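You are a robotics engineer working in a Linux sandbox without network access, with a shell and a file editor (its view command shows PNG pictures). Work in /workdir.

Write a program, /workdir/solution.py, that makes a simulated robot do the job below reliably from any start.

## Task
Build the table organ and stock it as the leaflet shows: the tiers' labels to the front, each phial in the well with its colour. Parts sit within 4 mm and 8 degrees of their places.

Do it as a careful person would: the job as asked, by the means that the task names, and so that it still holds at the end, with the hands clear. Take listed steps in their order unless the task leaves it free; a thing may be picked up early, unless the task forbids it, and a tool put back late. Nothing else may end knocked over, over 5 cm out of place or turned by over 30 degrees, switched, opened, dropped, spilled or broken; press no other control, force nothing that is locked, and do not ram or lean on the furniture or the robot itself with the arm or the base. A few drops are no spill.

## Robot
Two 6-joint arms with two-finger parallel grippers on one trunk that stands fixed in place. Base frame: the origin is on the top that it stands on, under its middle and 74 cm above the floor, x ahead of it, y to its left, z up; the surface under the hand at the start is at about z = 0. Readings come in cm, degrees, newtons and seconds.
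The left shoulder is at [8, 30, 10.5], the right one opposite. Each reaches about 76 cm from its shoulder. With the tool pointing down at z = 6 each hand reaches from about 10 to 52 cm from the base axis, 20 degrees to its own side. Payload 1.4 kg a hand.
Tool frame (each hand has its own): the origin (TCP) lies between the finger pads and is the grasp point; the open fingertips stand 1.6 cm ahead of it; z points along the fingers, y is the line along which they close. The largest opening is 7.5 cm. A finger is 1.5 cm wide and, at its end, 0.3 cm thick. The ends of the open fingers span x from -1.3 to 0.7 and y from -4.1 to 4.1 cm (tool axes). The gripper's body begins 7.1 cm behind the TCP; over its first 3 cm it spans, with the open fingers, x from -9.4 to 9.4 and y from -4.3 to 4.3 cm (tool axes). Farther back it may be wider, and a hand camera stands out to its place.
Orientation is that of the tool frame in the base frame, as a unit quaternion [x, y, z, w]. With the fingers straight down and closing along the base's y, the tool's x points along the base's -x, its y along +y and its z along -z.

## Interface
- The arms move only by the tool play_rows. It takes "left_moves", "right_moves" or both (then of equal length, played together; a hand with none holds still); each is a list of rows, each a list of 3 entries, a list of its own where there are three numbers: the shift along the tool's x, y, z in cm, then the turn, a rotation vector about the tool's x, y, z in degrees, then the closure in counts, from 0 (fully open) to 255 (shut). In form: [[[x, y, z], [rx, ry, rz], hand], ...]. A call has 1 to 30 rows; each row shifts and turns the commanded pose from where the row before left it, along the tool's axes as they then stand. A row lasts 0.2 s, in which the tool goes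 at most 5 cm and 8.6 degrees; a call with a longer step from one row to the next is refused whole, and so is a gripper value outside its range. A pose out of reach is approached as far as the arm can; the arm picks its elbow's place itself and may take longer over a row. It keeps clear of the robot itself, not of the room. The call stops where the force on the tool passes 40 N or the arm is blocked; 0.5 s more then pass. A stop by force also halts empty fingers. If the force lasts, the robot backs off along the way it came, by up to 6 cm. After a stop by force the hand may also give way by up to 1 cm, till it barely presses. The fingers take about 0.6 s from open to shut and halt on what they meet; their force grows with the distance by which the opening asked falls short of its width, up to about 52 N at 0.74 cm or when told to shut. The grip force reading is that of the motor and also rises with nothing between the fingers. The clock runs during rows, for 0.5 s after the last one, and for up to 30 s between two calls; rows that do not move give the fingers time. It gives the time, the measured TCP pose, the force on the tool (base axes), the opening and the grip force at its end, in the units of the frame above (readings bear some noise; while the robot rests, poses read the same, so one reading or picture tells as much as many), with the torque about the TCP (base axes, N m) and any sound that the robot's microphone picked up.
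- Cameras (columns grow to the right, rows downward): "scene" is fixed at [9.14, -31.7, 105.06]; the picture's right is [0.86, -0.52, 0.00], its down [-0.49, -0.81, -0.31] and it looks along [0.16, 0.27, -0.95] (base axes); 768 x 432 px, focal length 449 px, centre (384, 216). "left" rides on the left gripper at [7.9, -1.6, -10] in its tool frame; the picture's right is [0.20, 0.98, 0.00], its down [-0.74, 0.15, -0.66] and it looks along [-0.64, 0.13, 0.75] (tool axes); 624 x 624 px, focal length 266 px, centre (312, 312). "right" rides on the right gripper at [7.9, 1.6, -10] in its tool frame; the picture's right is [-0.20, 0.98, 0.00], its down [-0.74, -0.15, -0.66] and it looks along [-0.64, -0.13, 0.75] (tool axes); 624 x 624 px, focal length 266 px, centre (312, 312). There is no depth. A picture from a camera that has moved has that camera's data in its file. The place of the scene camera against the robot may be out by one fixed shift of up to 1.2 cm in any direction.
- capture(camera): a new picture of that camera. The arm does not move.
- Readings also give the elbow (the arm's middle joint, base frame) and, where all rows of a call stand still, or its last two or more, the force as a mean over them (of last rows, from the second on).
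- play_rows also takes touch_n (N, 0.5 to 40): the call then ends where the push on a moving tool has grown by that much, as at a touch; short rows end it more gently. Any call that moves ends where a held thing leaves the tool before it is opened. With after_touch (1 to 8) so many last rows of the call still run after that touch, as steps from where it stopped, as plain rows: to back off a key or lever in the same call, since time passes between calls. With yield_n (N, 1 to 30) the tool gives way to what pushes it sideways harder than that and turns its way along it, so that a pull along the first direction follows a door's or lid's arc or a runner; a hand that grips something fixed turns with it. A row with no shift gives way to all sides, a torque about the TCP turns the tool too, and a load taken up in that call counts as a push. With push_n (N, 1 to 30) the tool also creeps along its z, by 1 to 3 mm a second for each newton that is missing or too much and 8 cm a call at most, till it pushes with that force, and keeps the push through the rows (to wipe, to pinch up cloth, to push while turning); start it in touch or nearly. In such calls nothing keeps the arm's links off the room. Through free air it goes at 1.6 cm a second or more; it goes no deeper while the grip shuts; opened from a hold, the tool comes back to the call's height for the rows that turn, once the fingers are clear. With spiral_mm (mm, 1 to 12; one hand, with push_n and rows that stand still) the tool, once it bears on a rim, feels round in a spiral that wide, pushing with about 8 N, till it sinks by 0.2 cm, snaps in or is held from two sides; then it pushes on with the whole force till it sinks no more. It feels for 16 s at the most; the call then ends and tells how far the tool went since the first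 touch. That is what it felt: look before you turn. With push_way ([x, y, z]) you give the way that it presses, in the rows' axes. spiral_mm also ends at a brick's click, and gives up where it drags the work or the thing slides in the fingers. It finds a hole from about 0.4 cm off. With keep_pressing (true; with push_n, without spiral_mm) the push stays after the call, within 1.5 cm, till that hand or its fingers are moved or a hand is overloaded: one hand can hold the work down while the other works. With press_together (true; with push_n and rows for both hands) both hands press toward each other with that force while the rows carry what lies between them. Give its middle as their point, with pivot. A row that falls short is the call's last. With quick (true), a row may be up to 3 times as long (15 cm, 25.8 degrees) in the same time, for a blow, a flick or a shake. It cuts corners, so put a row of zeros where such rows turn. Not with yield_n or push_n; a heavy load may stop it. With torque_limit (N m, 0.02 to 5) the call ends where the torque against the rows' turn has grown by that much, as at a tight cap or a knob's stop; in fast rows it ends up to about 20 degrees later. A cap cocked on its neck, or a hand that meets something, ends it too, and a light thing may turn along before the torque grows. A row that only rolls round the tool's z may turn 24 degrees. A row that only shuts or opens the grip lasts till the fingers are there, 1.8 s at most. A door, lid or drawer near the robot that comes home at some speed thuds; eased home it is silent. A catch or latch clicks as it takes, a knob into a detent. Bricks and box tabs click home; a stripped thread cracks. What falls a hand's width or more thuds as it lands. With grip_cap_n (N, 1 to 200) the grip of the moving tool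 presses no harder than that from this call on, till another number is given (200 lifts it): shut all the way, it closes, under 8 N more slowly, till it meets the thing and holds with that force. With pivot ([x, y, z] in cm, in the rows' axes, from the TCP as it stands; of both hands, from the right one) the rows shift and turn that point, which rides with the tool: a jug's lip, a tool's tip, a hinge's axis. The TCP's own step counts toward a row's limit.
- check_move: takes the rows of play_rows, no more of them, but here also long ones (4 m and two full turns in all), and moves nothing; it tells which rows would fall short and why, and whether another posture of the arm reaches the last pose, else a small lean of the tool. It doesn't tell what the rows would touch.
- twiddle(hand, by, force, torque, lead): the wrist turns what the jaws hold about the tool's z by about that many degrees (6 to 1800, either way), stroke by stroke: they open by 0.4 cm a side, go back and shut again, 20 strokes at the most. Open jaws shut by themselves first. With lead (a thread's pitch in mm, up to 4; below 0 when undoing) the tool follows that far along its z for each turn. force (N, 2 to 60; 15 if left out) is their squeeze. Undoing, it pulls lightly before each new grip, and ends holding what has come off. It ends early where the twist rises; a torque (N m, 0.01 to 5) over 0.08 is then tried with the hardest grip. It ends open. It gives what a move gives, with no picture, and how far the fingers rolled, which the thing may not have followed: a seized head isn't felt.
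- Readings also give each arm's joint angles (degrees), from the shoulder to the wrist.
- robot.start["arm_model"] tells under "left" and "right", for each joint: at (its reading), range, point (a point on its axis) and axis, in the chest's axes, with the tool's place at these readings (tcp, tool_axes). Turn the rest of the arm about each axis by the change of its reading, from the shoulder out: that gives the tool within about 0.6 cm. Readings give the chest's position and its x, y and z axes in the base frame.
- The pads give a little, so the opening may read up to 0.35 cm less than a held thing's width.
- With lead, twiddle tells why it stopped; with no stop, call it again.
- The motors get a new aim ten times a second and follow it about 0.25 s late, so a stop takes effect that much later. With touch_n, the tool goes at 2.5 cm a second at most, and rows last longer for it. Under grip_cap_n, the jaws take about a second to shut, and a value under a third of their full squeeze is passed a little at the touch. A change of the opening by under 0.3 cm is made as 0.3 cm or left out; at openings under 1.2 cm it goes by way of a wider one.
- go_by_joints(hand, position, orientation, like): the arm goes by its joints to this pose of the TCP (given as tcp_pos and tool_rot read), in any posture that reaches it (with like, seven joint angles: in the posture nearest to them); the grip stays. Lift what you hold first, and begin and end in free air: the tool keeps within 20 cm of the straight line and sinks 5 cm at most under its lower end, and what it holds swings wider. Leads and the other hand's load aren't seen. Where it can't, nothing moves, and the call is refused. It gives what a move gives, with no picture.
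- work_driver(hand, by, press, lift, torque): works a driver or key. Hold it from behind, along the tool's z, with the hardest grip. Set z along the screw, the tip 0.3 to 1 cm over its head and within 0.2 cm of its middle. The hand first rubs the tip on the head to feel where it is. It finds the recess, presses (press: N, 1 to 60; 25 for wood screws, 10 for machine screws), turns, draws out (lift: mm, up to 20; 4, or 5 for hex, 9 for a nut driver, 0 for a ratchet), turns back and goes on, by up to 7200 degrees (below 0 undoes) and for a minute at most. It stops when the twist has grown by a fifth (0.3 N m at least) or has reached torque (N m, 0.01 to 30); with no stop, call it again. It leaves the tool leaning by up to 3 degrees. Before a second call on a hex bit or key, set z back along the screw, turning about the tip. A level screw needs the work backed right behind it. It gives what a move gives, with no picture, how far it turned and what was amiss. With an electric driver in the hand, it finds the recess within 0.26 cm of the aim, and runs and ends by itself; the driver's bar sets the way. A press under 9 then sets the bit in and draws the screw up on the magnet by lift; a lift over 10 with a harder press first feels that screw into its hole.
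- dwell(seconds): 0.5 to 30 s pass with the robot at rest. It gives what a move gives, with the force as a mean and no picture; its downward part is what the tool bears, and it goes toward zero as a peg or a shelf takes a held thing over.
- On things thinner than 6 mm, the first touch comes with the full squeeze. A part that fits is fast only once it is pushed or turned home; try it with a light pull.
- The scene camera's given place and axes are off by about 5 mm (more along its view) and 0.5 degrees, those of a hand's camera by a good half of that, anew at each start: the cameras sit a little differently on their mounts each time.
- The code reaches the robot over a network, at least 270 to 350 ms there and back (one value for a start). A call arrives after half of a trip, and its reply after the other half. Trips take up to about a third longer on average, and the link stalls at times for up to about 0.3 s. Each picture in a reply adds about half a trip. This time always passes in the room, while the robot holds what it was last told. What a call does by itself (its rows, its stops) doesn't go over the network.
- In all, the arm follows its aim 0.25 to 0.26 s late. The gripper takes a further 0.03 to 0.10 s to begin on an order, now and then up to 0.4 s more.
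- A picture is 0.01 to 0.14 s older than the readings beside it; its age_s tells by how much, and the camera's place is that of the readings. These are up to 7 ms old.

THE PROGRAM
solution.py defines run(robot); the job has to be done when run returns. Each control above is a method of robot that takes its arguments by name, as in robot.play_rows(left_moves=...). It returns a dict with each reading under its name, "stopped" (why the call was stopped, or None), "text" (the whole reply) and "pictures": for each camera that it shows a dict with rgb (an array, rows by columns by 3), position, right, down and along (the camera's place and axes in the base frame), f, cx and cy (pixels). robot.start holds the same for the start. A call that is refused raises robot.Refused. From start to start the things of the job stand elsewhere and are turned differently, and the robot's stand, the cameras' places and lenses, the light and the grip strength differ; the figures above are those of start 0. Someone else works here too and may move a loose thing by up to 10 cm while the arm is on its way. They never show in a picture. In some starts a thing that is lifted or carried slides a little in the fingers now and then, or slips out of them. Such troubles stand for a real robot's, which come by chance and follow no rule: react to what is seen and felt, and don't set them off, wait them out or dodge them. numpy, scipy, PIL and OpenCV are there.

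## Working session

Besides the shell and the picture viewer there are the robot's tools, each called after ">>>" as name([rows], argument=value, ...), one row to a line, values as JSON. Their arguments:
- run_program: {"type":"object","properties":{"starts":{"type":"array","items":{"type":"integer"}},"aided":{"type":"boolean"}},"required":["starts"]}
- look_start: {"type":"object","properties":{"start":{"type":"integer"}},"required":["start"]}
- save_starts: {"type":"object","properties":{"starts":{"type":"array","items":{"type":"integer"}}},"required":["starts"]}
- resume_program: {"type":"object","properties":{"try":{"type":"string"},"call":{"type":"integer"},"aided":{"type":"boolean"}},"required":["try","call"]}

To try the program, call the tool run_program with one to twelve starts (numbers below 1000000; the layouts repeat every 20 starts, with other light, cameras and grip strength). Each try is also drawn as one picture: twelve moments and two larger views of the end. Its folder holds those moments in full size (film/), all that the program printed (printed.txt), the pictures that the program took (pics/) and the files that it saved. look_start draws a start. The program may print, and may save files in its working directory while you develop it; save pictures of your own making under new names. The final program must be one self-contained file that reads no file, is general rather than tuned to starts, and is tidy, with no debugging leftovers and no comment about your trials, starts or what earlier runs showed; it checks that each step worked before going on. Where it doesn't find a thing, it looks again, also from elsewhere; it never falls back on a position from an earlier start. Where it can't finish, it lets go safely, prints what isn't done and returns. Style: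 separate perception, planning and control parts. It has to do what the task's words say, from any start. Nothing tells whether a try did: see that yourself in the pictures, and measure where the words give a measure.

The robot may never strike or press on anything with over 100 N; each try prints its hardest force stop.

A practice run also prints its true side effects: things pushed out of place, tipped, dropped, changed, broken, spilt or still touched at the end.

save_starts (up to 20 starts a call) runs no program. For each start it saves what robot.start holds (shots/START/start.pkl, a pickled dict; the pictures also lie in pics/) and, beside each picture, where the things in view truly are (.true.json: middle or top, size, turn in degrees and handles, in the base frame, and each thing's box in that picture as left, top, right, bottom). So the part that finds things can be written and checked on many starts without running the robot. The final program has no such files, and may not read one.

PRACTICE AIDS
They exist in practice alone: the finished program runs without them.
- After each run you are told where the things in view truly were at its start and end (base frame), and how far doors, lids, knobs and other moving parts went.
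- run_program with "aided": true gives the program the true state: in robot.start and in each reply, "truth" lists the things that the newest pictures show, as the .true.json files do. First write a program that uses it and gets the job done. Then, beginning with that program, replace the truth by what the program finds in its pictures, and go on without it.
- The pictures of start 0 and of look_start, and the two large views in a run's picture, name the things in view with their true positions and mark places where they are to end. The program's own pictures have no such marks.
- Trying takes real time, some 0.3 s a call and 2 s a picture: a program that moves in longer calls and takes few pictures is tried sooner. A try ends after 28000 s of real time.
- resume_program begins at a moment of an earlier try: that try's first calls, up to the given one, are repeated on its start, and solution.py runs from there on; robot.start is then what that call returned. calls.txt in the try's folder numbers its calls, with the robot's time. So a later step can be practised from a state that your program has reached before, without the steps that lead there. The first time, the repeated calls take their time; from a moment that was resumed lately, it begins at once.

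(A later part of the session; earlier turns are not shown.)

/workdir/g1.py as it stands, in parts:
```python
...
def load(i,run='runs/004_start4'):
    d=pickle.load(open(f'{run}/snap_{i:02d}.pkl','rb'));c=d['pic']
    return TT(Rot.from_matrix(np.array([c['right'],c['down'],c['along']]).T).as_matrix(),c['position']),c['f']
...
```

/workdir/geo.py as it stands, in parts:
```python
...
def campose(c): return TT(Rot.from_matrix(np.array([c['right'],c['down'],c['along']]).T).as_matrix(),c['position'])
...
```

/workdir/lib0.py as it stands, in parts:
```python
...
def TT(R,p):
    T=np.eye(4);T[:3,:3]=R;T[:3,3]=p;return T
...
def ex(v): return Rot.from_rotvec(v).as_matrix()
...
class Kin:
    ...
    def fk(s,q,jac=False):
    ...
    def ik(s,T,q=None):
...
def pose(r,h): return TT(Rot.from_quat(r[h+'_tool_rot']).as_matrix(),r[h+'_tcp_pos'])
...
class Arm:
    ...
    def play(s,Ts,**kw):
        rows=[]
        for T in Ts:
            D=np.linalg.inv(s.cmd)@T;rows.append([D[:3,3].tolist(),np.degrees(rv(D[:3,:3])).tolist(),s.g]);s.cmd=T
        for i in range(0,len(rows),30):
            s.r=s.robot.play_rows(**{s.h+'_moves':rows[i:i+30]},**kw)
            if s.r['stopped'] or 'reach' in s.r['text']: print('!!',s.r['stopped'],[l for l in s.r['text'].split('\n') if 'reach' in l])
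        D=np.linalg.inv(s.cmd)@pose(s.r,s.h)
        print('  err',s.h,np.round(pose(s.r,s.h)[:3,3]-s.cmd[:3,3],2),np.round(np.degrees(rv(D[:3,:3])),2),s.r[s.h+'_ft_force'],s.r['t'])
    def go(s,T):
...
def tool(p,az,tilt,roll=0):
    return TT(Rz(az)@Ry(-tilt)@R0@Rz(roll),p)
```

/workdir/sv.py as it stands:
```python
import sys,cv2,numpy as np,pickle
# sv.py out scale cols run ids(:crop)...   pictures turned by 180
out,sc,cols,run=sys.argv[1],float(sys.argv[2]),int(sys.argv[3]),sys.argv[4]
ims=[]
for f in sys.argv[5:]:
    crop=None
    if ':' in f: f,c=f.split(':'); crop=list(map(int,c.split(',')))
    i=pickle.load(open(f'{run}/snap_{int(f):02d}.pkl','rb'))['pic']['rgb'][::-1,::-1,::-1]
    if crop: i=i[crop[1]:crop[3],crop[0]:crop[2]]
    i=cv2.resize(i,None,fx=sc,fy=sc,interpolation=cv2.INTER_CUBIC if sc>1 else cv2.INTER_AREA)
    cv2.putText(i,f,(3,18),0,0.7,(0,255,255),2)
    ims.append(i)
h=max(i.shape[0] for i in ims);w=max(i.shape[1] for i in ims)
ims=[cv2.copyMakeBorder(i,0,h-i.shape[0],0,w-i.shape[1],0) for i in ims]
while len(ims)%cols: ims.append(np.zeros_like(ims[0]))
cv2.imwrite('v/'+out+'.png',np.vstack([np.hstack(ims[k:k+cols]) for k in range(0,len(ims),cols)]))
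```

>>> run_program(starts=[0,9,12], aided=true)

```text
start 0: the program ran to its end; ended at 98 s after 66 calls; force stops 0; side effects: none; picture: runs/005_start0/film.png
truly, at the start (base frame, cm): stepped organ side middle [34.5, 5.5, 8.7], turned -90.0 degrees; stepped organ side middle [34.5, 10.0, 8.7], turned -90.0 degrees; organ crest board middle [34.5, -23.5, 3.4], turned 0.0 degrees; base note tier middle [34.5, -37.3, 2.1], turned -180.0 degrees; brown capped phial middle [31.2, 22.0, 4.2], turned -90.0 degrees; blue capped phial middle [37.4, 28.0, 4.2], turned -90.0 degrees; red capped phial middle [24.8, 17.9, 4.2], turned -90.0 degrees; heart note tier middle [34.5, -45.1, 2.1], turned -180.0 degrees; pink capped phial middle [35.7, 16.6, 4.2], turned -45.0 degrees; purple capped phial middle [24.5, 29.3, 4.2], turned 31.0 degrees; white capped phial middle [31.2, 16.0, 4.2], turned -90.0 degrees; head note tier middle [34.5, -29.5, 2.1], turned -180.0 degrees; yellow capped phial middle [37.4, 22.0, 4.2], turned -90.0 degrees; orange capped phial middle [25.0, 22.0, 4.2], turned -90.0 degrees; green capped phial middle [31.2, 28.0, 4.2], turned -90.0 degrees; china blotter pot middle [46.3, 20.1, 4.3], turned 162.0 degrees
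truly, at the end (base frame, cm): stepped organ side middle [34.5, 5.5, 8.7], turned -90.0 degrees; stepped organ side middle [34.5, 10.0, 8.7], turned -90.0 degrees; organ crest board middle [34.5, -23.5, 3.4], turned 0.0 degrees; base note tier middle [34.5, -37.3, 2.1], turned -180.0 degrees; brown capped phial middle [31.2, 22.0, 4.2], turned -90.0 degrees; blue capped phial middle [37.4, 28.0, 4.2], turned -90.0 degrees; red capped phial middle [24.8, 17.9, 4.2], turned -90.0 degrees; heart note tier middle [34.5, -45.1, 2.1], turned -180.0 degrees; pink capped phial middle [35.7, 16.6, 4.2], turned -45.0 degrees; purple capped phial middle [24.5, 29.3, 4.2], turned 31.0 degrees; white capped phial middle [31.2, 16.0, 4.2], turned -90.0 degrees; head note tier middle [34.5, -29.5, 2.1], turned -180.0 degrees; yellow capped phial middle [37.4, 22.0, 4.2], turned -90.0 degrees; orange capped phial middle [25.0, 22.0, 4.2], turned -90.0 degrees; green capped phial middle [31.2, 28.0, 4.2], turned -90.0 degrees; china blotter pot middle [46.3, 20.1, 4.3], turned 162.0 degrees
14.0
5 ((36, -16, 10), 0, 0)
  err right [ 0.09 -0.07  0.07] [-0.16  0.23 -0.53] [1.8, 0.2, 0.2] 17.7
6 ((34, -24, 14), -80, 15)
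  err right [-0.11 -0.09  0.08] [0.24 0.26 0.3 ] [1.9, -0.5, 0.9] 21.0
7 ((30, -40, 14), -20, 15)
  err right [-0.05 -0.04  0.09] [0.06 0.35 0.09] [-0.8, -0.5, -0.7] 25.5
8 ((34, -27, 12), 85, 20)
  err right [ 0.1  -0.   -0.04] [ 0.07 -0.03 -0.25] [1.3, -0.1, -0.1] 29.4
9 ((30, -35, 22), 0, 20)
  err left [-0.11  0.03  0.06] [-0.11  0.2  -0.11] [2.1, -0.1, 0.9] 31.6
10 ((30, 22, 14), -10, 25)
  err left [-0.03 -0.03 -0.04] [ 0.13 -0.08  0.34] [-1.3, 1.1, -0.8] 35.1
11 ((30, 22, 14), 60, 15)
  err left [-0.06  0.01  0.01] [0.25 0.46 0.05] [-1.2, -0.4, -1.2] 41.0
12 ((32, 24, 14), -90, 15)
  err left [0.04 0.08 0.  ] [-0.07 -0.05  0.21] [1.9, -0.4, 2.2] 44.5
13 ((32, 12, 26), -25, 25)
  err left [-0.22  0.12  0.09] [-0.24  0.31 -0.05] [0.5, -0.4, 1.9] 46.9
14 ((34, -4, 27), -55, 45)
  err left [0.05 0.26 0.22] [0.05 0.27 0.38] [-0.3, -0.1, 0.9] 48.8
15 ((34, -10, 22), -55, 45)
  err left [0.   0.02 0.  ] [ 0.29 -0.15  0.12] [0.4, -0.5, 2.5] 51.8
16 ((25, 12, 23), -20, 25)
  err left [-0.02  0.27  0.05] [-0.08 -0.25  0.19] [1.0, 0.5, 1.3] 54.6
17 ((30, 32, 16), 20, 25)
  err left [0.02 0.24 0.02] [-0.21 -0.16  0.22] [-1.0, -0.1, -0.3] 56.9
  err left [0.01 0.26 0.08] [-0.21 -0.16  0.22] [-0.9, 0.5, -1.7] 59.2
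  err left [0.   0.26 0.08] [-0.21 -0.16  0.22] [0.2, -0.4, 0.5] 61.5
  err left [0.   0.28 0.08] [-0.24 -0.15  0.1 ] [0.4, 0.4, 0.5] 63.9
  err right [ 0.04 -0.03  0.06] [ 0.09 -0.03 -0.13] [0.1, 0.3, 0.6] 66.2
  err right [ 0.04 -0.11  0.05] [ 0.11 -0.03 -0.02] [0.5, 0.8, 0.2] 68.4
  err right [ 0.   -0.07  0.04] [ 0.09 -0.03 -0.13] [1.5, 0.8, -0.2] 70.7
  err right [ 0.01 -0.06  0.05] [ 0.07 -0.03 -0.25] [-0.1, 0.3, -1.1] 73.1
  err left [ 0.08 -0.04 -0.06] [ 0.11 -0.18 -0.02] [-0.3, -0.9, -2.1] 75.2
  err left [0.13 0.12 0.04] [ 0.16  0.22 -0.22] [-0.7, 0.8, -1.5] 77.4
  err left [-0.03 -0.    0.06] [0.   0.03 0.29] [-0.6, 0.8, -1.6] 78.8
  err right [-0.04 -0.13 -0.14] [ 0.22 -0.05  0.03] [0.5, -0.6, 0.5] 81.6
  err right [-0.1  -0.01 -0.04] [-0.15  0.02  0.31] [-1.1, -0.1, -3.2] 83.8
26 ((27, -4, 38), 80, 62)
  err right [ 0.07 -0.05  0.12] [ 0.26 -0.04  0.35] [0.5, 0.0, 1.4] 85.4
27 ((25, -8, 36), 80, 62)
  err left [ 0.09  0.04 -0.06] [ 0.13  0.07 -0.08] [0.7, -1.0, 0.9] 88.9
  err left [ 0.01 -0.03  0.03] [-0.1  -0.04  0.14] [-0.9, -0.5, 0.0] 93.9
  err left [ 0.03 -0.09 -0.04] [0.11 0.11 0.03] [-0.8, 0.9, -2.2] 97.8

start 9: the program ran to its end; ended at 104 s after 66 calls; force stops 0; side effects: none; picture: runs/005_start9/film.png
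truly, at the start (base frame, cm): stepped organ side middle [34.5, 5.5, 8.7], turned -90.0 degrees; stepped organ side middle [34.5, 10.0, 8.7], turned -90.0 degrees; organ crest board middle [34.5, -23.5, 3.4], turned 0.0 degrees; base note tier middle [34.5, -37.3, 2.1], turned -180.0 degrees; brown capped phial middle [31.2, 22.0, 4.2], turned -90.0 degrees; blue capped phial middle [37.4, 28.0, 4.2], turned -90.0 degrees; heart note tier middle [34.5, -45.1, 2.1], turned -180.0 degrees; pink capped phial middle [37.4, 16.0, 4.2], turned -90.0 degrees; purple capped phial middle [25.0, 28.0, 4.2], turned -90.0 degrees; white capped phial middle [31.2, 16.0, 4.2], turned -90.0 degrees; head note tier middle [34.5, -29.5, 2.1], turned -180.0 degrees; yellow capped phial middle [37.4, 22.0, 4.2], turned -90.0 degrees; orange capped phial middle [25.9, 22.6, 4.2], turned -40.0 degrees; green capped phial middle [30.2, 29.3, 4.2], turned 21.0 degrees; china blotter pot middle [46.4, 21.1, 4.3], turned -180.0 degrees; table organ plinth middle [33.5, -9.0, 2.6], turned -90.0 degrees
truly, at the end (base frame, cm): stepped organ side middle [34.5, 5.5, 8.7], turned -90.0 degrees; stepped organ side middle [34.5, 10.0, 8.7], turned -90.0 degrees; organ crest board middle [34.5, -23.5, 3.4], turned 0.0 degrees; base note tier middle [34.5, -37.3, 2.1], turned -180.0 degrees; brown capped phial middle [31.2, 22.0, 4.2], turned -90.0 degrees; blue capped phial middle [37.4, 28.0, 4.2], turned -90.0 degrees; red capped phial middle [26.3, 17.3, 4.2], turned 149.0 degrees; heart note tier middle [34.5, -45.1, 2.1], turned -180.0 degrees; pink capped phial middle [37.4, 16.0, 4.2], turned -90.0 degrees; purple capped phial middle [25.0, 28.0, 4.2], turned -90.0 degrees; white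 capped phial middle [31.2, 16.0, 4.2], turned -90.0 degrees; head note tier middle [34.5, -29.5, 2.1], turned -180.0 degrees; yellow capped phial middle [37.4, 22.0, 4.2], turned -90.0 degrees; orange capped phial middle [25.9, 22.6, 4.2], turned -40.0 degrees; green capped phial middle [30.2, 29.3, 4.2], turned 21.0 degrees; china blotter pot middle [46.4, 21.1, 4.3], turned -180.0 degrees
16, 10), 0, 0)
  err right [ 0.01  0.02 -0.06] [-0.3   0.38 -0.19] [1.6, 1.7, 0.7] 18.7
6 ((34, -24, 14), -80, 15)
  err right [-0.01 -0.06 -0.07] [0.31 0.12 0.06] [0.8, -1.6, 0.9] 22.1
7 ((30, -40, 14), -20, 15)
  err right [ 0.03 -0.05 -0.04] [0.13 0.27 0.08] [-0.9, -0.4, -0.7] 26.8
8 ((34, -27, 12), 85, 20)
  err right [ 0.03  0.04 -0.13] [-0.42  0.08 -0.39] [-0.1, -0.3, -0.3] 30.8
9 ((30, -35, 22), 0, 20)
  err left [0.06 0.   0.05] [-0.32  0.11  0.06] [1.7, -0.1, 0.7] 33.2
10 ((30, 22, 14), -10, 25)
  err left [-0.02 -0.08  0.06] [ 0.13 -0.08  0.34] [-2.1, 0.9, -0.9] 36.9
11 ((30, 22, 14), 60, 15)
  err left [ 0.01  0.02 -0.03] [-0.19  0.38 -0.22] [-0.3, -0.2, -1.0] 43.0
12 ((32, 24, 14), -90, 15)
  err left [-0.01 -0.02  0.05] [-0.23 -0.01  0.5 ] [-1.5, 1.2, -1.4] 46.6
13 ((32, 12, 26), -25, 25)
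  err left [-0.1   0.15 -0.12] [-0.24  0.26 -0.33] [-1.1, 2.3, -1.3] 49.2
14 ((34, -4, 27), -55, 45)
  err left [-0.16  0.12  0.06] [0.14 0.17 0.07] [-1.0, 0.0, -0.8] 51.4
15 ((34, -10, 22), -55, 45)
  err left [ 0.08 -0.07 -0.03] [0.15 0.12 0.38] [0.5, -0.9, 0.9] 54.6
16 ((25, 12, 23), -20, 25)
  err left [-0.04  0.04 -0.04] [-0.52  0.03  0.05] [0.9, -1.0, 1.2] 57.7
17 ((30, 32, 16), 20, 25)
  err left [-0.03  0.05 -0.02] [-0.16 -0.24 -0.14] [0.3, -0.1, 0.7] 60.1
  err left [-0.04  0.05 -0.02] [-0.11 -0.24  0.08] [0.6, 0.4, -0.8] 62.5
  err left [-0.04  0.04 -0.02] [-0.08 -0.25  0.19] [-0.4, 0.1, -0.2] 64.9
  err left [-0.03  0.   -0.02] [-0.06 -0.25  0.3 ] [0.5, -0.2, -0.1] 67.6
  err right [0.   0.01 0.01] [-0.43 -0.03  0.19] [0.5, -1.1, 1.3] 70.0
  err right [0.01 0.02 0.01] [-0.43 -0.03  0.19] [-0.1, 0.1, 0.2] 72.4
  err right [ 0.   -0.03  0.02] [-0.11 -0.15  0.02] [0.7, 0.2, 0.2] 74.8
  err right [ 0.   -0.01  0.02] [-0.11 -0.15  0.02] [-0.3, -0.2, 0.3] 77.4
  err left [ 0.08  0.14 -0.04] [-0.03  0.04 -0.11] [-0.4, -0.9, -1.2] 79.7
  err left [ 0.   -0.03 -0.02] [-0.02 -0.08  0.3 ] [-0.4, 0.7, -1.9] 81.9
  err left [-0.01  0.02 -0.01] [ 0.07 -0.11  0.16] [-1.8, 1.5, -2.8] 83.4
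  err right [-0.01 -0.1  -0.03] [0.15 0.01 0.24] [0.3, 1.3, 1.4] 86.3
  err right [-0.07  0.05 -0.07] [ 0.01  0.16 -0.08] [1.0, -0.6, 0.3] 88.6
26 ((27, -4, 38), 80, 62)
  err right [ 0.11 -0.01  0.  ] [0.36 0.18 0.  ] [0.9, 0.3, 1.0] 90.4
27 ((25, -8, 36), 80, 62)
  err left [-0.06 -0.02 -0.06] [-0.04  0.11 -0.22] [0.7, -0.6, 1.1] 94.0
  err left [ 0.01  0.05 -0.02] [-0.21 -0.27  0.46] [1.1, -0.3, 0.9] 99.3
  err left [0.14 0.06 0.05] [-0.   -0.1  -0.08] [-1.4, 0.1, -1.8] 103.4

start 12: the program ran to its end; ended at 101 s after 66 calls; force stops 0; side effects: none; picture: runs/005_start12/film.png
truly, at the start (base frame, cm): stepped organ side middle [34.5, 5.5, 8.7], turned -90.0 degrees; stepped organ side middle [34.5, 10.0, 8.7], turned -90.0 degrees; organ crest board middle [34.5, -23.5, 3.4], turned 0.0 degrees; base note tier middle [34.5, -37.3, 2.1], turned -180.0 degrees; brown capped phial middle [31.2, 22.0, 4.2], turned -90.0 degrees; blue capped phial middle [37.4, 28.0, 4.2], turned -90.0 degrees; red capped phial middle [25.0, 16.0, 4.2], turned -90.0 degrees; heart note tier middle [34.5, -45.1, 2.1], turned -180.0 degrees; pink capped phial middle [37.4, 16.0, 4.2], turned -90.0 degrees; purple capped phial middle [25.0, 28.0, 4.2], turned -90.0 degrees; white capped phial middle [30.3, 17.6, 4.2], turned 61.0 degrees; head note tier middle [34.5, -29.5, 2.1], turned -180.0 degrees; yellow capped phial middle [36.7, 22.9, 4.2], turned -31.0 degrees; orange capped phial middle [25.0, 22.0, 4.2], turned -90.0 degrees; green capped phial middle [31.2, 28.0, 4.2], turned -90.0 degrees; china blotter pot middle [43.2, 19.7, 4.3], turned 7.0 degrees
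truly, at the end (base frame, cm): stepped organ side middle [34.5, 5.5, 8.7], turned -90.0 degrees; stepped organ side middle [34.5, 10.0, 8.7], turned -90.0 degrees; organ crest board middle [34.5, -23.5, 3.4], turned 0.0 degrees; base note tier middle [34.5, -37.3, 2.1], turned -180.0 degrees; brown capped phial middle [31.2, 22.0, 4.2], turned -90.0 degrees; blue capped phial middle [37.4, 28.0, 4.2], turned -90.0 degrees; red capped phial middle [25.0, 16.0, 4.2], turned -90.0 degrees; heart note tier middle [34.5, -45.1, 2.1], turned -180.0 degrees; pink capped phial middle [37.4, 16.0, 4.2], turned -90.0 degrees; purple capped phial middle [25.0, 28.0, 4.2], turned -90.0 degrees; white capped phial middle [30.3, 17.6, 4.2], turned 61.0 degrees; head note tier middle [34.5, -29.5, 2.1], turned -180.0 degrees; yellow capped phial middle [36.7, 22.9, 4.2], turned -31.0 degrees; orange capped phial middle [25.0, 22.0, 4.2], turned -90.0 degrees; green capped phial middle [31.2, 28.0, 4.2], turned -90.0 degrees; china blotter pot middle [43.2, 19.7, 4.3], turned 7.0 degrees
.5, -1.1, -1.3] 14.5
5 ((36, -16, 10), 0, 0)
  err right [0.04 0.08 0.02] [-0.26  0.21 -0.03] [2.0, 0.2, -0.1] 18.3
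6 ((34, -24, 14), -80, 15)
  err right [-0.06 -0.18 -0.12] [0.24 0.26 0.3 ] [0.5, -0.4, -0.3] 21.6
7 ((30, -40, 14), -20, 15)
  err right [-0.   -0.05  0.01] [0.28 0.1  0.05] [-0.4, 0.8, 0.3] 26.2
8 ((34, -27, 12), 85, 20)
  err right [ 0.04  0.05 -0.02] [-0.04  0.08 -0.23] [-0.5, 0.3, -0.9] 30.1
9 ((30, -35, 22), 0, 20)
  err left [-0.05 -0.13 -0.11] [0.18 0.4  0.06] [1.7, -0.7, 1.7] 32.5
10 ((30, 22, 14), -10, 25)
  err left [-0.01 -0.03 -0.01] [0.25 0.14 0.22] [-0.8, 0.0, -0.5] 36.0
11 ((30, 22, 14), 60, 15)
  err left [0.1  0.03 0.06] [-0.1   0.13 -0.15] [-1.1, -0.7, 0.0] 42.0
12 ((32, 24, 14), -90, 15)
  err left [0.16 0.05 0.13] [ 0.31 -0.01  0.24] [-1.9, 0.8, -2.3] 45.5
13 ((32, 12, 26), -25, 25)
  err left [-0.01  0.12  0.15] [-0.28  0.29 -0.15] [-1.7, 2.6, -1.7] 48.0
14 ((34, -4, 27), -55, 45)
  err left [-0.01  0.25  0.06] [0.07 0.18 0.15] [0.6, 0.1, 1.0] 50.0
15 ((34, -10, 22), -55, 45)
  err left [0.03 0.05 0.07] [ 0.11 -0.35  0.04] [0.7, -0.6, 1.8] 53.1
16 ((25, 12, 23), -20, 25)
  err left [0.1  0.04 0.08] [-0.26 -0.15 -0.01] [1.0, -0.6, 1.1] 56.1
17 ((30, 32, 16), 20, 25)
  err left [0.05 0.05 0.05] [0.06 0.15 0.06] [0.1, -0.2, 0.2] 58.4
  err left [0.08 0.09 0.03] [-0.05  0.13  0.08] [-1.1, 0.6, -0.7] 60.8
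  err left [0.1  0.   0.01] [-0.07  0.24  0.09] [-0.8, -0.4, -0.2] 63.1
  err left [0.1  0.01 0.01] [0.06 0.15 0.06] [-0.3, 0.0, 0.0] 65.6
  err right [0.04 0.06 0.06] [ 0.   -0.15 -0.  ] [-0.1, 0.2, 0.4] 68.0
  err right [0.05 0.01 0.06] [ 0.   -0.15 -0.  ] [-0.3, 0.2, -1.3] 70.3
  err right [0.05 0.02 0.06] [ 0.   -0.15 -0.  ] [1.1, 0.2, 0.2] 72.6
  err right [0.02 0.01 0.08] [ 0.   -0.15 -0.  ] [1.0, 0.6, 1.5] 75.2
  err left [ 0.14 -0.    0.16] [-0.09  0.04  0.14] [-0.3, -0.9, -1.9] 77.3
  err left [-0.12  0.25  0.24] [-0.02  0.02  0.18] [-0.4, 1.7, -3.5] 79.8
  err left [-0.04  0.27  0.21] [ 0.18 -0.13  0.14] [0.0, 1.5, -1.5] 81.2
  err right [ 0.14  0.03 -0.05] [ 0.01  0.32 -0.02] [-0.3, 0.0, -2.2] 84.0
  err right [-0.28  0.12 -0.08] [-0.34 -0.3  -0.13] [-2.0, -0.4, -1.7] 86.3
26 ((27, -4, 38), 80, 62)
  err right [-0.16  0.14  0.05] [ 0.29 -0.36 -0.02] [0.1, 0.3, 1.7] 88.0
27 ((25, -8, 36), 80, 62)
  err left [-0.02  0.01 -0.  ] [-0.14  0.04 -0.31] [-0.6, 0.9, -0.7] 91.6
  err left [-0.03  0.04  0.04] [ 0.01 -0.22  0.38] [-0.6, 2.3, -2.4] 96.7
  err left [ 0.09 -0.08  0.09] [-0.14 -0.3  -0.29] [0.0, 1.4, -1.3] 100.7
```

```bash
cd /workdir; python3 sv.py a 1.3 3 runs/005_start12 26:60,200,560,624 27:60,200,560,624 28:60,200,560,624 29:60,200,560,624 30:60,200,560,624; for s in 0 9 12; do python3 geo.py runs/005_start$s 18 > v/geo$s.txt; echo $s; awk '{printf "%s ",$3}' v/geo$s.txt; echo;  python3 ke.py runs/005_start$s .1 | grep -A1 "^\["; done
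```

```text
0
0.73 0.72 0.67 0.68 0.65 0.69 0.7 0.7 0.67 0.7 0.72 0.73 0.71 0.72 0.74 0.74 0.72 0.73 
[-0.35  0.22  0.43 -0.06 -1.59  1.52  0.09  0.04  0.2   0.46  0.16  0.14  0.22 -0.4  -0.22 -0.16 -0.87  0.03]
rms [0.023 0.032 0.039 0.127 0.131 0.074]
--
[-0.63  0.31  0.08  0.45 -1.93 -3.2   0.03  0.05  0.05  0.11 -0.02  0.06  0.22 -0.01 -0.63  0.59 -1.2  -0.05]
rms [0.039 0.028 0.035 0.091 0.101 0.07 ]
9
0.68 0.76 0.72 0.73 0.69 0.73 0.73 0.72 0.73 0.73 0.68 0.67 0.67 0.69 0.71 0.71 0.68 0.68 
[-0.27  0.53 -0.32  0.06 -0.54 -1.98 -0.26  0.   -0.37  0.55 -0.23 -0.1   0.07  0.03 -0.33 -0.27 -1.39  0.02]
rms [0.02  0.021 0.048 0.093 0.114 0.057]
--
[-0.48  0.81  0.08 -0.72 -1.54  0.62 -0.04  0.01 -0.26  0.01 -0.26 -0.21 -0.09  0.1  -0.39  0.3  -1.71  0.05]
rms [0.029 0.023 0.038 0.099 0.126 0.074]
12
0.71 0.74 0.72 0.72 0.68 0.72 0.73 0.71 0.71 0.72 0.71 0.71 0.7 0.71 0.73 0.73 0.71 0.73 
[-0.09  0.8  -0.12 -1.07 -1.22  3.2   0.15  0.24 -0.22 -0.52 -0.28 -0.24 -0.34 -0.41 -0.21 -0.36 -1.61 -0.13]
rms [0.021 0.022 0.035 0.086 0.126 0.07 ]
--
[-0.12  0.64 -0.31 -0.23 -0.75 -2.31  0.01  0.14 -0.08  0.1   0.03  0.08 -0.07  0.06 -0.37  0.27 -1.43  0.03]
rms [0.017 0.02  0.025 0.084 0.095 0.066]
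```

View /workdir/v/a.png

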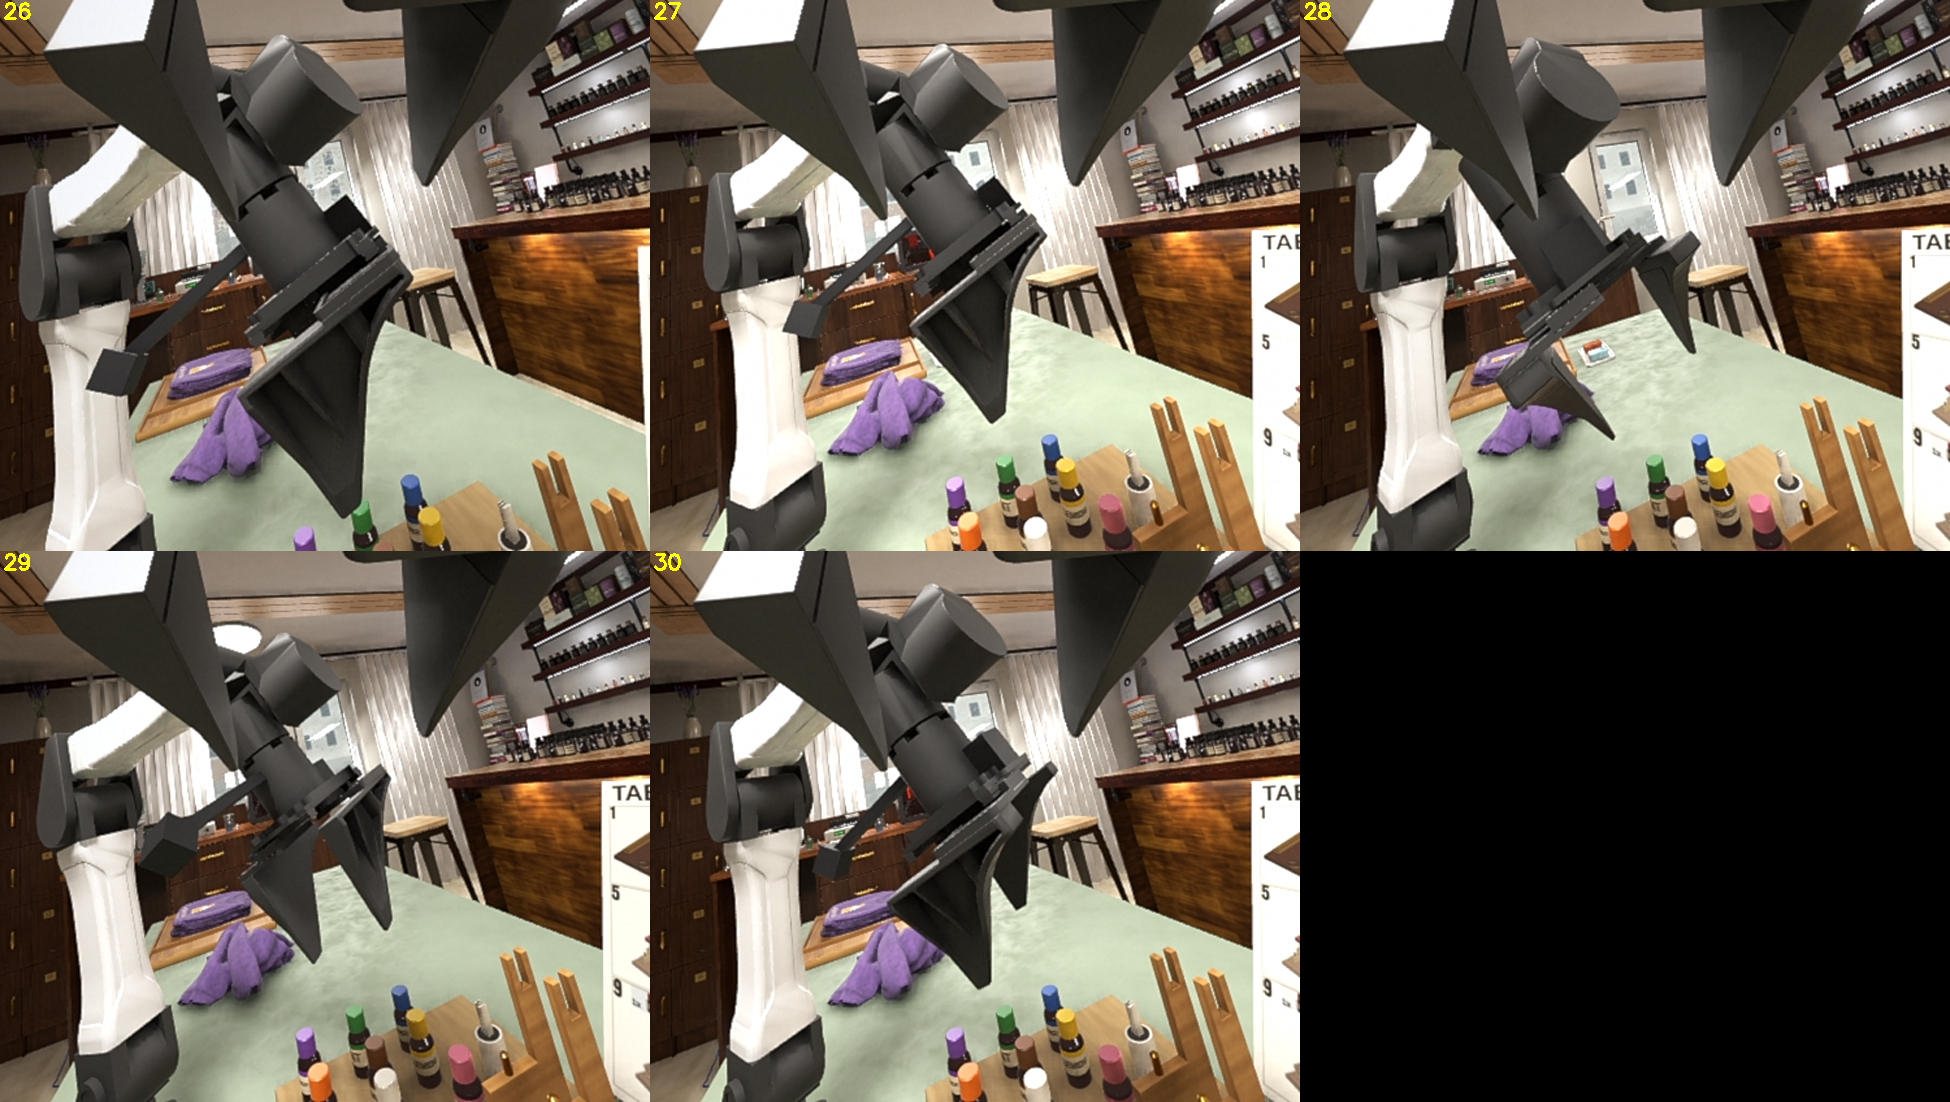

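```bash
cd /workdir; cat > g2.py <<'E'
from geo import *
from scipy.optimize import least_squares
np.set_printoptions(suppress=True,linewidth=200)
st=pickle.load(open("shots/12/start.pkl",'rb'))
xr=np.array([-0.09,0.8,-0.12,-1.07,-1.22,3.2,0.15,0.24,-0.22,-0.52,-0.28,-0.24,-0.34,-0.41,-0.21,-0.36,-1.61,-0.13]);xl=np.array([-0.12,0.64,-0.31,-0.23,-0.75,-2.31,0.01,0.14,-0.08,0.1,0.03,0.08,-0.07,0.06,-0.37,0.27,-1.43,0.03])
def true(h,r,x): return TT(ex(x[15:18]*.01),x[12:15])@Kin(st,h).fk(np.array(r[h+'_joint angles'])[J]+x[:6])
run='runs/005_start12';L=true('left',pickle.load(open(run+'/other_30.pkl','rb')),xl)
k=Kin(st,'left');ql,_=k.ik(tool((27,8,24),-20,25));L0=TT(ex(xl[15:18]*.01),xl[12:15])@k.fk(ql+xl[:6])
def ray(i,L,u,o):
    d=pickle.load(open(f'{run}/snap_{i}.pkl','rb'));X=np.linalg.inv(pose(d['r'],'right'))@campose(d['pic']);C=np.linalg.inv(L)@true('right',d['r'],xr)@X@TT(ex(xr[9:12]*.01),xr[6:9])
    p=np.array([624-(60+(u[0]-o[0])/1.3),624-(200+(u[1]-o[1])/1.3)]);return C[:3,3],C[:3,:3]@np.r_[(p-312)/266.4,1]
for nm,u,y in [('tip',(346,518),-3.75),('tip2',(361,503),-3.75),('edge',(366,390),-3.75),('edge',(378,340),-4.5),('base far',(411,277),-6.2),('base near',(240,397),-6.2),('cam',(86,388),-3),('cam',(126,396),-3),('cam',(140,354),-3),('cam',(103,349),-3),('stick',(243,258),0),('body',(248,335),-3.5),('body',(388,240),-3.5),('box',(349,196),-1.5),('motor',(360,108),0),('motor',(310,165),0),('motor',(283,37),0)]:
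    c,d=ray(26,L0,u,(0,0));print(nm,(c+d*(y-c[1])/d[1]).round(2))
def tri(rs):
    A=sum(np.eye(3)-np.outer(d,d)/(d@d) for c,d in rs);b=sum((np.eye(3)-np.outer(d,d)/(d@d))@c for c,d in rs);p=np.linalg.solve(A,b)
    return p.round(2),[np.linalg.norm(np.cross(p-c,d)/np.linalg.norm(d)).round(2) for c,d in rs]
L29=true('left',pickle.load(open(run+'/other_29.pkl','rb')),xl)
print('cam centre',tri([ray(26,L0,(113,371),(0,0)),ray(29,L29,(167,845),(0,551)),ray(30,L,(833,860),(650,551))]))
print('cam size',np.linalg.norm(np.cross(tri([ray(26,L0,(113,371),(0,0)),ray(29,L29,(167,845),(0,551))])[0]-ray(29,L29,(139,860),(0,551))[0],ray(29,L29,(139,860),(0,551))[1])))
# own camera, start 4 left hand
d=pickle.load(open('runs/004_start4/snap_27.pkl','rb'));X=np.linalg.inv(pose(d['r'],'left'))@campose(d['pic'])@TT(np.eye(3),[-.18,-.05,-.2])
def own(s,obs):
    rs=[]
    for w,u in obs:
        p=np.array([624-(60+u[0]/2),624-(80+u[1]/2)]);rs.append((X[:3,3]-[0,s*w/2,0],X[:3,:3]@np.r_[(p-312)/266.4,1]))
    return tri(rs)
print('A tip',own(1,[(7.5,(346,511)),(3.7,(414,522)),(0,(486,535))]))
print('B tip',own(-1,[(7.5,(641,561)),(3.7,(566,548)),(0,(492,535))]))
print('A base out',own(1,[(7.5,(104,198)),(3.7,(211,208)),(0,(330,218))]))
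print('A base in',own(1,[(7.5,(205,209)),(3.7,(322,220)),(0,(449,231))]))
print('A knee',own(1,[(7.5,(165,302)),(3.7,(258,317)),(0,(352,312))]))
print('B corner out',own(-1,[(7.5,(935,291)),(3.7,(786,274)),(0,(641,257))]))
print('B corner in',own(-1,[(7.5,(779,275)),(3.7,(638,260)),(0,(500,246))]))
def plane(s,w,u,y=0):
    p=np.array([624-(60+u[0]/2),624-(80+u[1]/2)]);c,dd=X[:3,3]-[0,s*w/2,0],X[:3,:3]@np.r_[(p-312)/266.4,1];return (c+dd*(y-c[1])/dd[1]).round(2)
for u in [(379,225),(376,330),(373,400),(363,480),(350,510),(237,267),(310,440)]: print('A inner',plane(1,7.5,u))
for u in [(708,183),(690,290),(672,385),(647,500),(639,558),(751,323),(690,460)]: print('B inner',plane(-1,7.5,u))
E
python3 g2.py
```

```text
tip [ 0.44 -3.75  1.27]
tip2 [-0.55 -3.75  1.19]
edge [-3.83 -3.75 -2.47]
edge [-5.94 -4.5  -4.13]
base far [-9.2  -6.2  -5.79]
base near [ 0.43 -6.2  -6.43]
cam [  9.4  -3.  -11.5]
cam [ 7.61 -3.   -9.75]
cam [  5.8   -3.   -11.11]
cam [  7.53  -3.   -12.67]
stick [ -1.06   0.   -12.12]
body [-0.18 -3.5  -8.21]
body [-9.45 -3.5  -7.49]
box [ -9.25  -1.5  -10.86]
motor [-13.71   0.   -15.32]
motor [ -8.45   0.   -14.31]
motor [-12.75   0.   -23.41]
cam centre (array([  8.73,  -1.73, -11.21]), [np.float64(0.23), np.float64(0.1), np.float64(0.14)])
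cam size 1.7941616915831704
A tip (array([0.73, 0.14, 1.19]), [np.float64(0.02), np.float64(0.03), np.float64(0.01)])
B tip (array([ 0.61, -0.01,  1.34]), [np.float64(0.02), np.float64(0.03), np.float64(0.02)])
A base out (array([ 0.84,  2.24, -6.6 ]), [np.float64(0.02), np.float64(0.04), np.float64(0.02)])
A base in (array([ 0.96,  0.4 , -6.63]), [np.float64(0.02), np.float64(0.02), np.float64(0.02)])
A knee (array([ 0.51,  2.46, -4.6 ]), [np.float64(0.05), np.float64(0.12), np.float64(0.17)])
B corner out (array([ 0.76, -2.29, -6.41]), [np.float64(0.04), np.float64(0.04), np.float64(0.04)])
B corner in (array([ 0.88, -0.34, -6.45]), [np.float64(0.03), np.float64(0.04), np.float64(0.02)])
A inner [-4.07  0.   -4.15]
A inner [-2.78  0.   -2.01]
A inner [-1.77 -0.   -0.49]
A inner [-0.23  0.    1.04]
A inner [0.73 0.   1.12]
A inner [ 1.25  0.   -5.9 ]
A inner [ 1.17  0.   -1.96]
B inner [-5.17 -0.   -5.27]
B inner [-3.53  0.   -3.6 ]
B inner [-2.26  0.   -1.88]
B inner [-0.92  0.    0.85]
B inner [0.31 0.   1.69]
B inner [ 1.58  0.   -6.13]
B inner [ 1.3   0.   -3.17]
```

```bash
cd /workdir; sed -i 's/^        D=np.linalg.inv(s.cmd)@pose(s.r,s.h)$/        LOG.append((s.h,s.cmd.copy(),{k:v for k,v in s.r.items() if k not in("pictures","truth")},TAG[0]))/; /^        print(.  err/d; s/^N=\[0\]/N=[0];LOG=[];TAG=[0]/' lib0.py; cat lib0.py > solution.py; cat >> solution.py <<'E'
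def run(robot):
    L,R=Arm(robot,'left'),Arm(robot,'right')
    L.go(tool((36,30,22),0,20));R.go(tool((36,-30,22),0,20))
    def sh(a,d,n=1,**kw):
        T0=a.cmd.copy();a.play([TT(T0[:3,:3],T0[:3,3]+np.array(d)*(i+1)/n) for i in range(n)],**kw)
    for a,p in((L,((33,-6,24),-50,42)),(R,((34,-9,14),35,20))):
        if a is L: L.go(tool((32,12,26),-25,30))
        a.go(tool(*p))
        TAG[0]='rest'
        for i in range(4): sh(a,(0,0,0))
        for ax in range(3):
            for sg in(1,-1):
                TAG[0]=f'step{ax}{sg}'
                for i in range(8): sh(a,np.eye(3)[ax]*sg*.05)
        for k in range(5):
            TAG[0]=f'servo{k}'
            sh(a,(.3*(-1)**k,.2*(k-2),1.5),2);goal=a.cmd[:3,3].copy()
            for dz in(-.7,-.3,-.2,-.1,-.1,-.1):
                e=goal-pose(a.r,a.h)[:3,3];e[2]=0;goal[2]+=dz;sh(a,e*.8+[0,0,dz],2);LOG[-1]+=(goal.copy(),)
        if a is L: TAG[0]=0;L.go(tool((32,12,26),-25,30));L.go(tool((30,30,22),0,20))
    TAG[0]=0;R.g=255;R.go(tool((34,-9,6),35,20))
    TAG[0]='press'
    for i in range(16): sh(R,(0,0,-.2))
    TAG[0]='drag'
    for i in range(6): sh(R,(0,.15,0))
    TAG[0]=0;R.go(tool((34,-9,6),35,20))
    for t in(1,2,3,5):
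        TAG[0]=f'touch{t}';sh(R,(0,0,-3),10,touch_n=t);sh(R,(0,0,0));sh(R,(0,0,2),2);R.cmd=pose(R.r,'right')
    pickle.dump(LOG,open('log.pkl','wb'))
E
cat > rl.py <<'E'
from lib0 import *
import sys
L=pickle.load(open(sys.argv[1]+'/log.pkl','rb'));last=None
for h,cmd,r,tag,*g in L:
    if not tag: continue
    if tag!=last: print('\n',h,tag,end=' ')
    last=tag;p=np.array(r[h+'_tcp_pos']);e=np.round((p-(g[0] if g else cmd[:3,3]))*100).astype(int)
    if tag[:5] in('press','touch','drag'): print('\n  ',cmd[:3,3].round(2),p,r[h+'_ft_force'],r['stopped'] or '',end='')
    else: print(f'({e[0]},{e[1]},{e[2]})',end='')
E
```

```text
(no output)
```

>>> run_program(starts=[12])

```text
start 12: the program ran to its end; ended at 254 s after 217 calls; force stops 0; side effects: none; picture: runs/006_start12/film.png
truly, at the start (base frame, cm): stepped organ side middle [34.5, 5.5, 8.7], turned -90.0 degrees; stepped organ side middle [34.5, 10.0, 8.7], turned -90.0 degrees; organ crest board middle [34.5, -23.5, 3.4], turned 0.0 degrees; base note tier middle [34.5, -37.3, 2.1], turned -180.0 degrees; brown capped phial middle [31.2, 22.0, 4.2], turned -90.0 degrees; blue capped phial middle [37.4, 28.0, 4.2], turned -90.0 degrees; red capped phial middle [25.0, 16.0, 4.2], turned -90.0 degrees; heart note tier middle [34.5, -45.1, 2.1], turned -180.0 degrees; pink capped phial middle [37.4, 16.0, 4.2], turned -90.0 degrees; purple capped phial middle [25.0, 28.0, 4.2], turned -90.0 degrees; white capped phial middle [30.3, 17.6, 4.2], turned 61.0 degrees; head note tier middle [34.5, -29.5, 2.1], turned -180.0 degrees; yellow capped phial middle [36.7, 22.9, 4.2], turned -31.0 degrees; orange capped phial middle [25.0, 22.0, 4.2], turned -90.0 degrees;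 green capped phial middle [31.2, 28.0, 4.2], turned -90.0 degrees; china blotter pot middle [43.2, 19.7, 4.3], turned 7.0 degrees
truly, at the end (base frame, cm): stepped organ side middle [34.5, 5.5, 8.7], turned -90.0 degrees; stepped organ side middle [34.5, 10.0, 8.7], turned -90.0 degrees; organ crest board middle [34.5, -23.5, 3.4], turned 0.0 degrees; base note tier middle [34.5, -37.3, 2.1], turned 180.0 degrees; brown capped phial middle [31.2, 22.0, 4.2], turned -90.0 degrees; blue capped phial middle [37.4, 28.0, 4.2], turned -90.0 degrees; red capped phial middle [25.0, 16.0, 4.2], turned -90.0 degrees; heart note tier middle [34.5, -45.1, 2.1], turned 180.0 degrees; pink capped phial middle [37.4, 16.0, 4.2], turned -90.0 degrees; purple capped phial middle [25.0, 28.0, 4.2], turned -90.0 degrees; white capped phial middle [30.3, 17.6, 4.2], turned 61.0 degrees; head note tier middle [34.5, -29.5, 2.1], turned 180.0 degrees; yellow capped phial middle [36.7, 22.9, 4.2], turned -31.0 degrees; orange capped phial middle [25.0, 22.0, 4.2], turned -90.0 degrees; green capped phial middle [31.2, 28.0, 4.2], turned -90.0 degrees; china blotter pot middle [43.2, 19.7, 4.3], turned 6.0 degrees
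!! stopped in row 2 (right hand): the force on the tool changed by as much as was asked; the commanded pose now lies on the row's line, as far along as the tool got []
!! stopped in row 10 (right hand): the force on the tool changed by as much as was asked; the commanded pose now lies on the row's line, as far along as the tool got []
!! stopped in row 9 (right hand): the force on the tool changed by as much as was asked; the commanded pose now lies on the row's line, as far along as the tool got []
```

```bash
cd /workdir; python3 rl.py runs/006_start12
```

```text
 left rest (-13,-16,7)(-13,-16,7)(-13,-17,7)(-13,-17,7)
 left step01 (-8,-12,8)(-4,-9,10)(-8,-9,10)(-13,-9,10)(-9,-5,6)(-6,-3,11)(-11,-3,10)(-11,2,9)
 left step0-1 (-13,10,-8)(-9,11,-8)(-11,1,-4)(-7,2,-8)(-2,2,-8)(-8,9,-5)(-3,9,-5)(-6,4,-12)
 left step11 (-7,-1,-13)(-15,4,-10)(-9,5,-10)(-17,10,-3)(-10,9,-6)(-6,8,-3)(-9,1,-2)(-9,5,6)
 left step1-1 (-10,5,12)(-5,2,17)(-5,7,17)(-17,7,15)(-12,3,8)(-11,5,0)(-4,8,3)(-4,13,4)
 left step21 (-4,12,-1)(0,6,-3)(1,6,-8)(1,3,-9)(-2,3,-13)(-4,6,-7)(0,3,4)(-14,5,14)
 left step2-1 (-20,12,-4)(-16,17,-2)(-13,19,-6)(-16,15,-9)(-16,15,-4)(-16,15,1)(-10,14,3)(-12,10,5)
 left servo0 (-7,11,7)(1,4,-8)(-3,-6,-1)(1,-3,-12)(-3,-1,-11)(2,7,-11)(1,3,-11)
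 left servo1 (13,4,1)(-3,0,-10)(-7,1,-8)(-11,2,-13)(-6,2,-2)(2,3,8)(2,-4,1)
 left servo2 (-13,7,3)(0,2,-1)(0,1,-7)(0,-4,9)(0,0,-5)(3,-6,-6)(-1,-2,-6)
 left servo3 (-2,-13,4)(2,9,-5)(-7,2,-10)(2,4,-6)(2,3,3)(-5,-5,2)(-2,5,-13)
 left servo4 (-13,-2,-8)(-1,0,-8)(-4,6,-13)(13,5,-13)(2,2,-12)(2,2,-2)(0,-7,-4)
 right rest (-12,8,17)(-12,8,17)(-12,8,16)(-12,8,16)
 right step01 (-6,5,10)(-7,-1,5)(0,5,3)(-2,-4,3)(-3,-3,3)(1,-13,1)(-4,-13,2)(5,0,1)
 right step0-1 (1,-9,-1)(4,-7,-2)(8,-7,-2)(5,-6,3)(2,-14,0)(5,-10,1)(10,-5,5)(4,-5,0)
 right step11 (3,-10,0)(3,-15,0)(1,-4,2)(1,-9,2)(1,-8,1)(1,-4,-4)(0,-9,-4)(3,2,-10)
 right step1-1 (2,8,-7)(6,7,-7)(1,12,-3)(5,12,-5)(7,12,-6)(3,5,-10)(3,9,-10)(-4,-1,-11)
 right step21 (1,4,-11)(0,7,-8)(7,2,-4)(1,0,-7)(3,5,-5)(3,6,3)(7,9,8)(4,9,2)
 right step2-1 (-4,4,-3)(-4,4,2)(-3,-5,4)(-2,-3,-1)(-2,-4,4)(-2,-4,9)(-6,-6,4)(-4,-6,8)
 right servo0 (-1,0,1)(9,2,0)(8,-7,-8)(1,-6,-10)(-10,-5,-5)(-6,0,1)(-6,3,6)
 right servo1 (8,5,-21)(1,-7,-10)(2,-6,-4)(-3,-2,-7)(-5,0,-2)(1,-7,0)(-14,0,-6)
 right servo2 (2,-12,-9)(-7,-7,10)(5,-1,8)(7,2,4)(4,-5,0)(-5,0,-6)(3,13,-3)
 right servo3 (6,-3,8)(-2,2,7)(-3,-13,9)(3,-3,7)(-4,4,8)(-7,12,16)(-2,-1,-7)
 right servo4 (6,0,-2)(-3,-7,-2)(-5,-3,-3)(-5,14,10)(6,1,8)(3,-4,5)(-3,-4,-2)
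 right press 
   [34.  -9.   5.8] [34.16 -8.96  5.75] [0.0, 0.5, 0.6] 
   [34.  -9.   5.6] [34.11 -9.01  5.5 ] [-0.5, 0.6, -0.2] 
   [34.  -9.   5.4] [34.04 -8.96  5.35] [0.9, -0.1, 0.6] 
   [34.  -9.   5.2] [34.02 -9.02  5.21] [-0.6, -0.3, 0.4] 
   [34. -9.  5.] [34.02 -9.05  4.93] [0.1, 0.4, 0.8] 
   [34.  -9.   4.8] [33.98 -9.08  4.78] [0.4, 0.4, 0.6] 
   [34.  -9.   4.6] [34.05 -8.97  4.59] [-0.1, 0.6, -0.2] 
   [34.  -9.   4.4] [34.03 -9.    4.5 ] [-0.1, -0.2, 3.7] 
   [34.  -9.   4.2] [34.03 -9.05  4.42] [-0.5, -0.2, 10.5] 
   [34. -9.  4.] [33.95 -8.98  4.41] [-1.7, -2.3, 13.3] 
   [34.  -9.   3.8] [33.95 -9.    4.38] [-1.0, -1.8, 16.2] 
   [34.  -9.   3.6] [33.97 -9.05  4.31] [-3.4, -2.7, 23.8] 
   [34.  -9.   3.4] [33.94 -9.06  4.21] [-4.4, -2.6, 25.9] 
   [34.  -9.   3.2] [33.94 -9.08  4.1 ] [-3.8, -3.2, 24.6] 
   [34. -9.  3.] [33.91 -9.12  3.92] [-5.5, -4.4, 28.1] 
   [34.  -9.   2.8] [33.85 -9.19  3.85] [-4.7, -3.8, 29.2] 
 right drag 
   [34.   -8.85  2.8 ] [33.86 -9.04  3.87] [-6.4, -5.6, 31.0] 
   [34.  -8.7  2.8] [33.81 -8.95  3.88] [-6.0, -6.2, 31.0] 
   [34.   -8.55  2.8 ] [33.79 -8.93  3.86] [-6.3, -6.6, 31.3] 
   [34.  -8.4  2.8] [33.76 -8.91  3.85] [-5.5, -6.0, 30.9] 
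   [34.   -8.25  2.8 ] [33.74 -8.94  3.83] [-5.9, -7.0, 32.0] 
   [34.  -8.1  2.8] [33.72 -8.93  3.81] [-5.8, -7.6, 33.1] 
 right touch1 
   [34. -9.  3.] [33.98 -9.14  5.83] [-0.1, -0.2, -0.6] stopped in row 2 (right hand): the force on the tool changed by as much as was asked; the commanded pose now lies on the row's line, as far along as the tool got
   [34. -9.  3.] [33.99 -9.14  5.83] [-0.4, 0.3, -1.1] 
   [34. -9.  5.] [34.06 -9.15  7.61] [-0.3, 0.5, 0.0] 
 right touch2 
   [34.06 -9.15  4.61] [34.04 -9.17  4.89] [0.1, 0.2, 1.1] 
   [34.06 -9.15  4.61] [34.04 -9.18  4.88] [0.1, 0.1, 0.6] 
   [34.06 -9.15  6.61] [34.08 -9.13  6.67] [-0.6, -0.2, -1.3] 
 right touch3 
   [34.08 -9.13  3.67] [34.1  -9.12  4.51] [-1.9, -1.4, 0.4] stopped in row 10 (right hand): the force on the tool changed by as much as was asked; the commanded pose now lies on the row's line, as far along as the tool got
   [34.08 -9.13  3.67] [34.1  -9.12  4.51] [-0.8, -0.6, 0.3] 
   [34.08 -9.13  5.67] [34.14 -9.08  6.27] [0.4, 0.0, -0.8] 
 right touch5 
   [34.14 -9.08  3.27] [34.09 -9.16  4.5 ] [-0.6, 1.6, 1.6] stopped in row 9 (right hand): the force on the tool changed by as much as was asked; the commanded pose now lies on the row's line, as far along as the tool got
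   [34.14 -9.08  3.27] [34.07 -9.11  4.5 ] [-0.7, 0.0, 0.7] 
   [34.14 -9.08  5.27] [34.03 -9.09  6.38] [0.5, 0.2, -1.1] 
```

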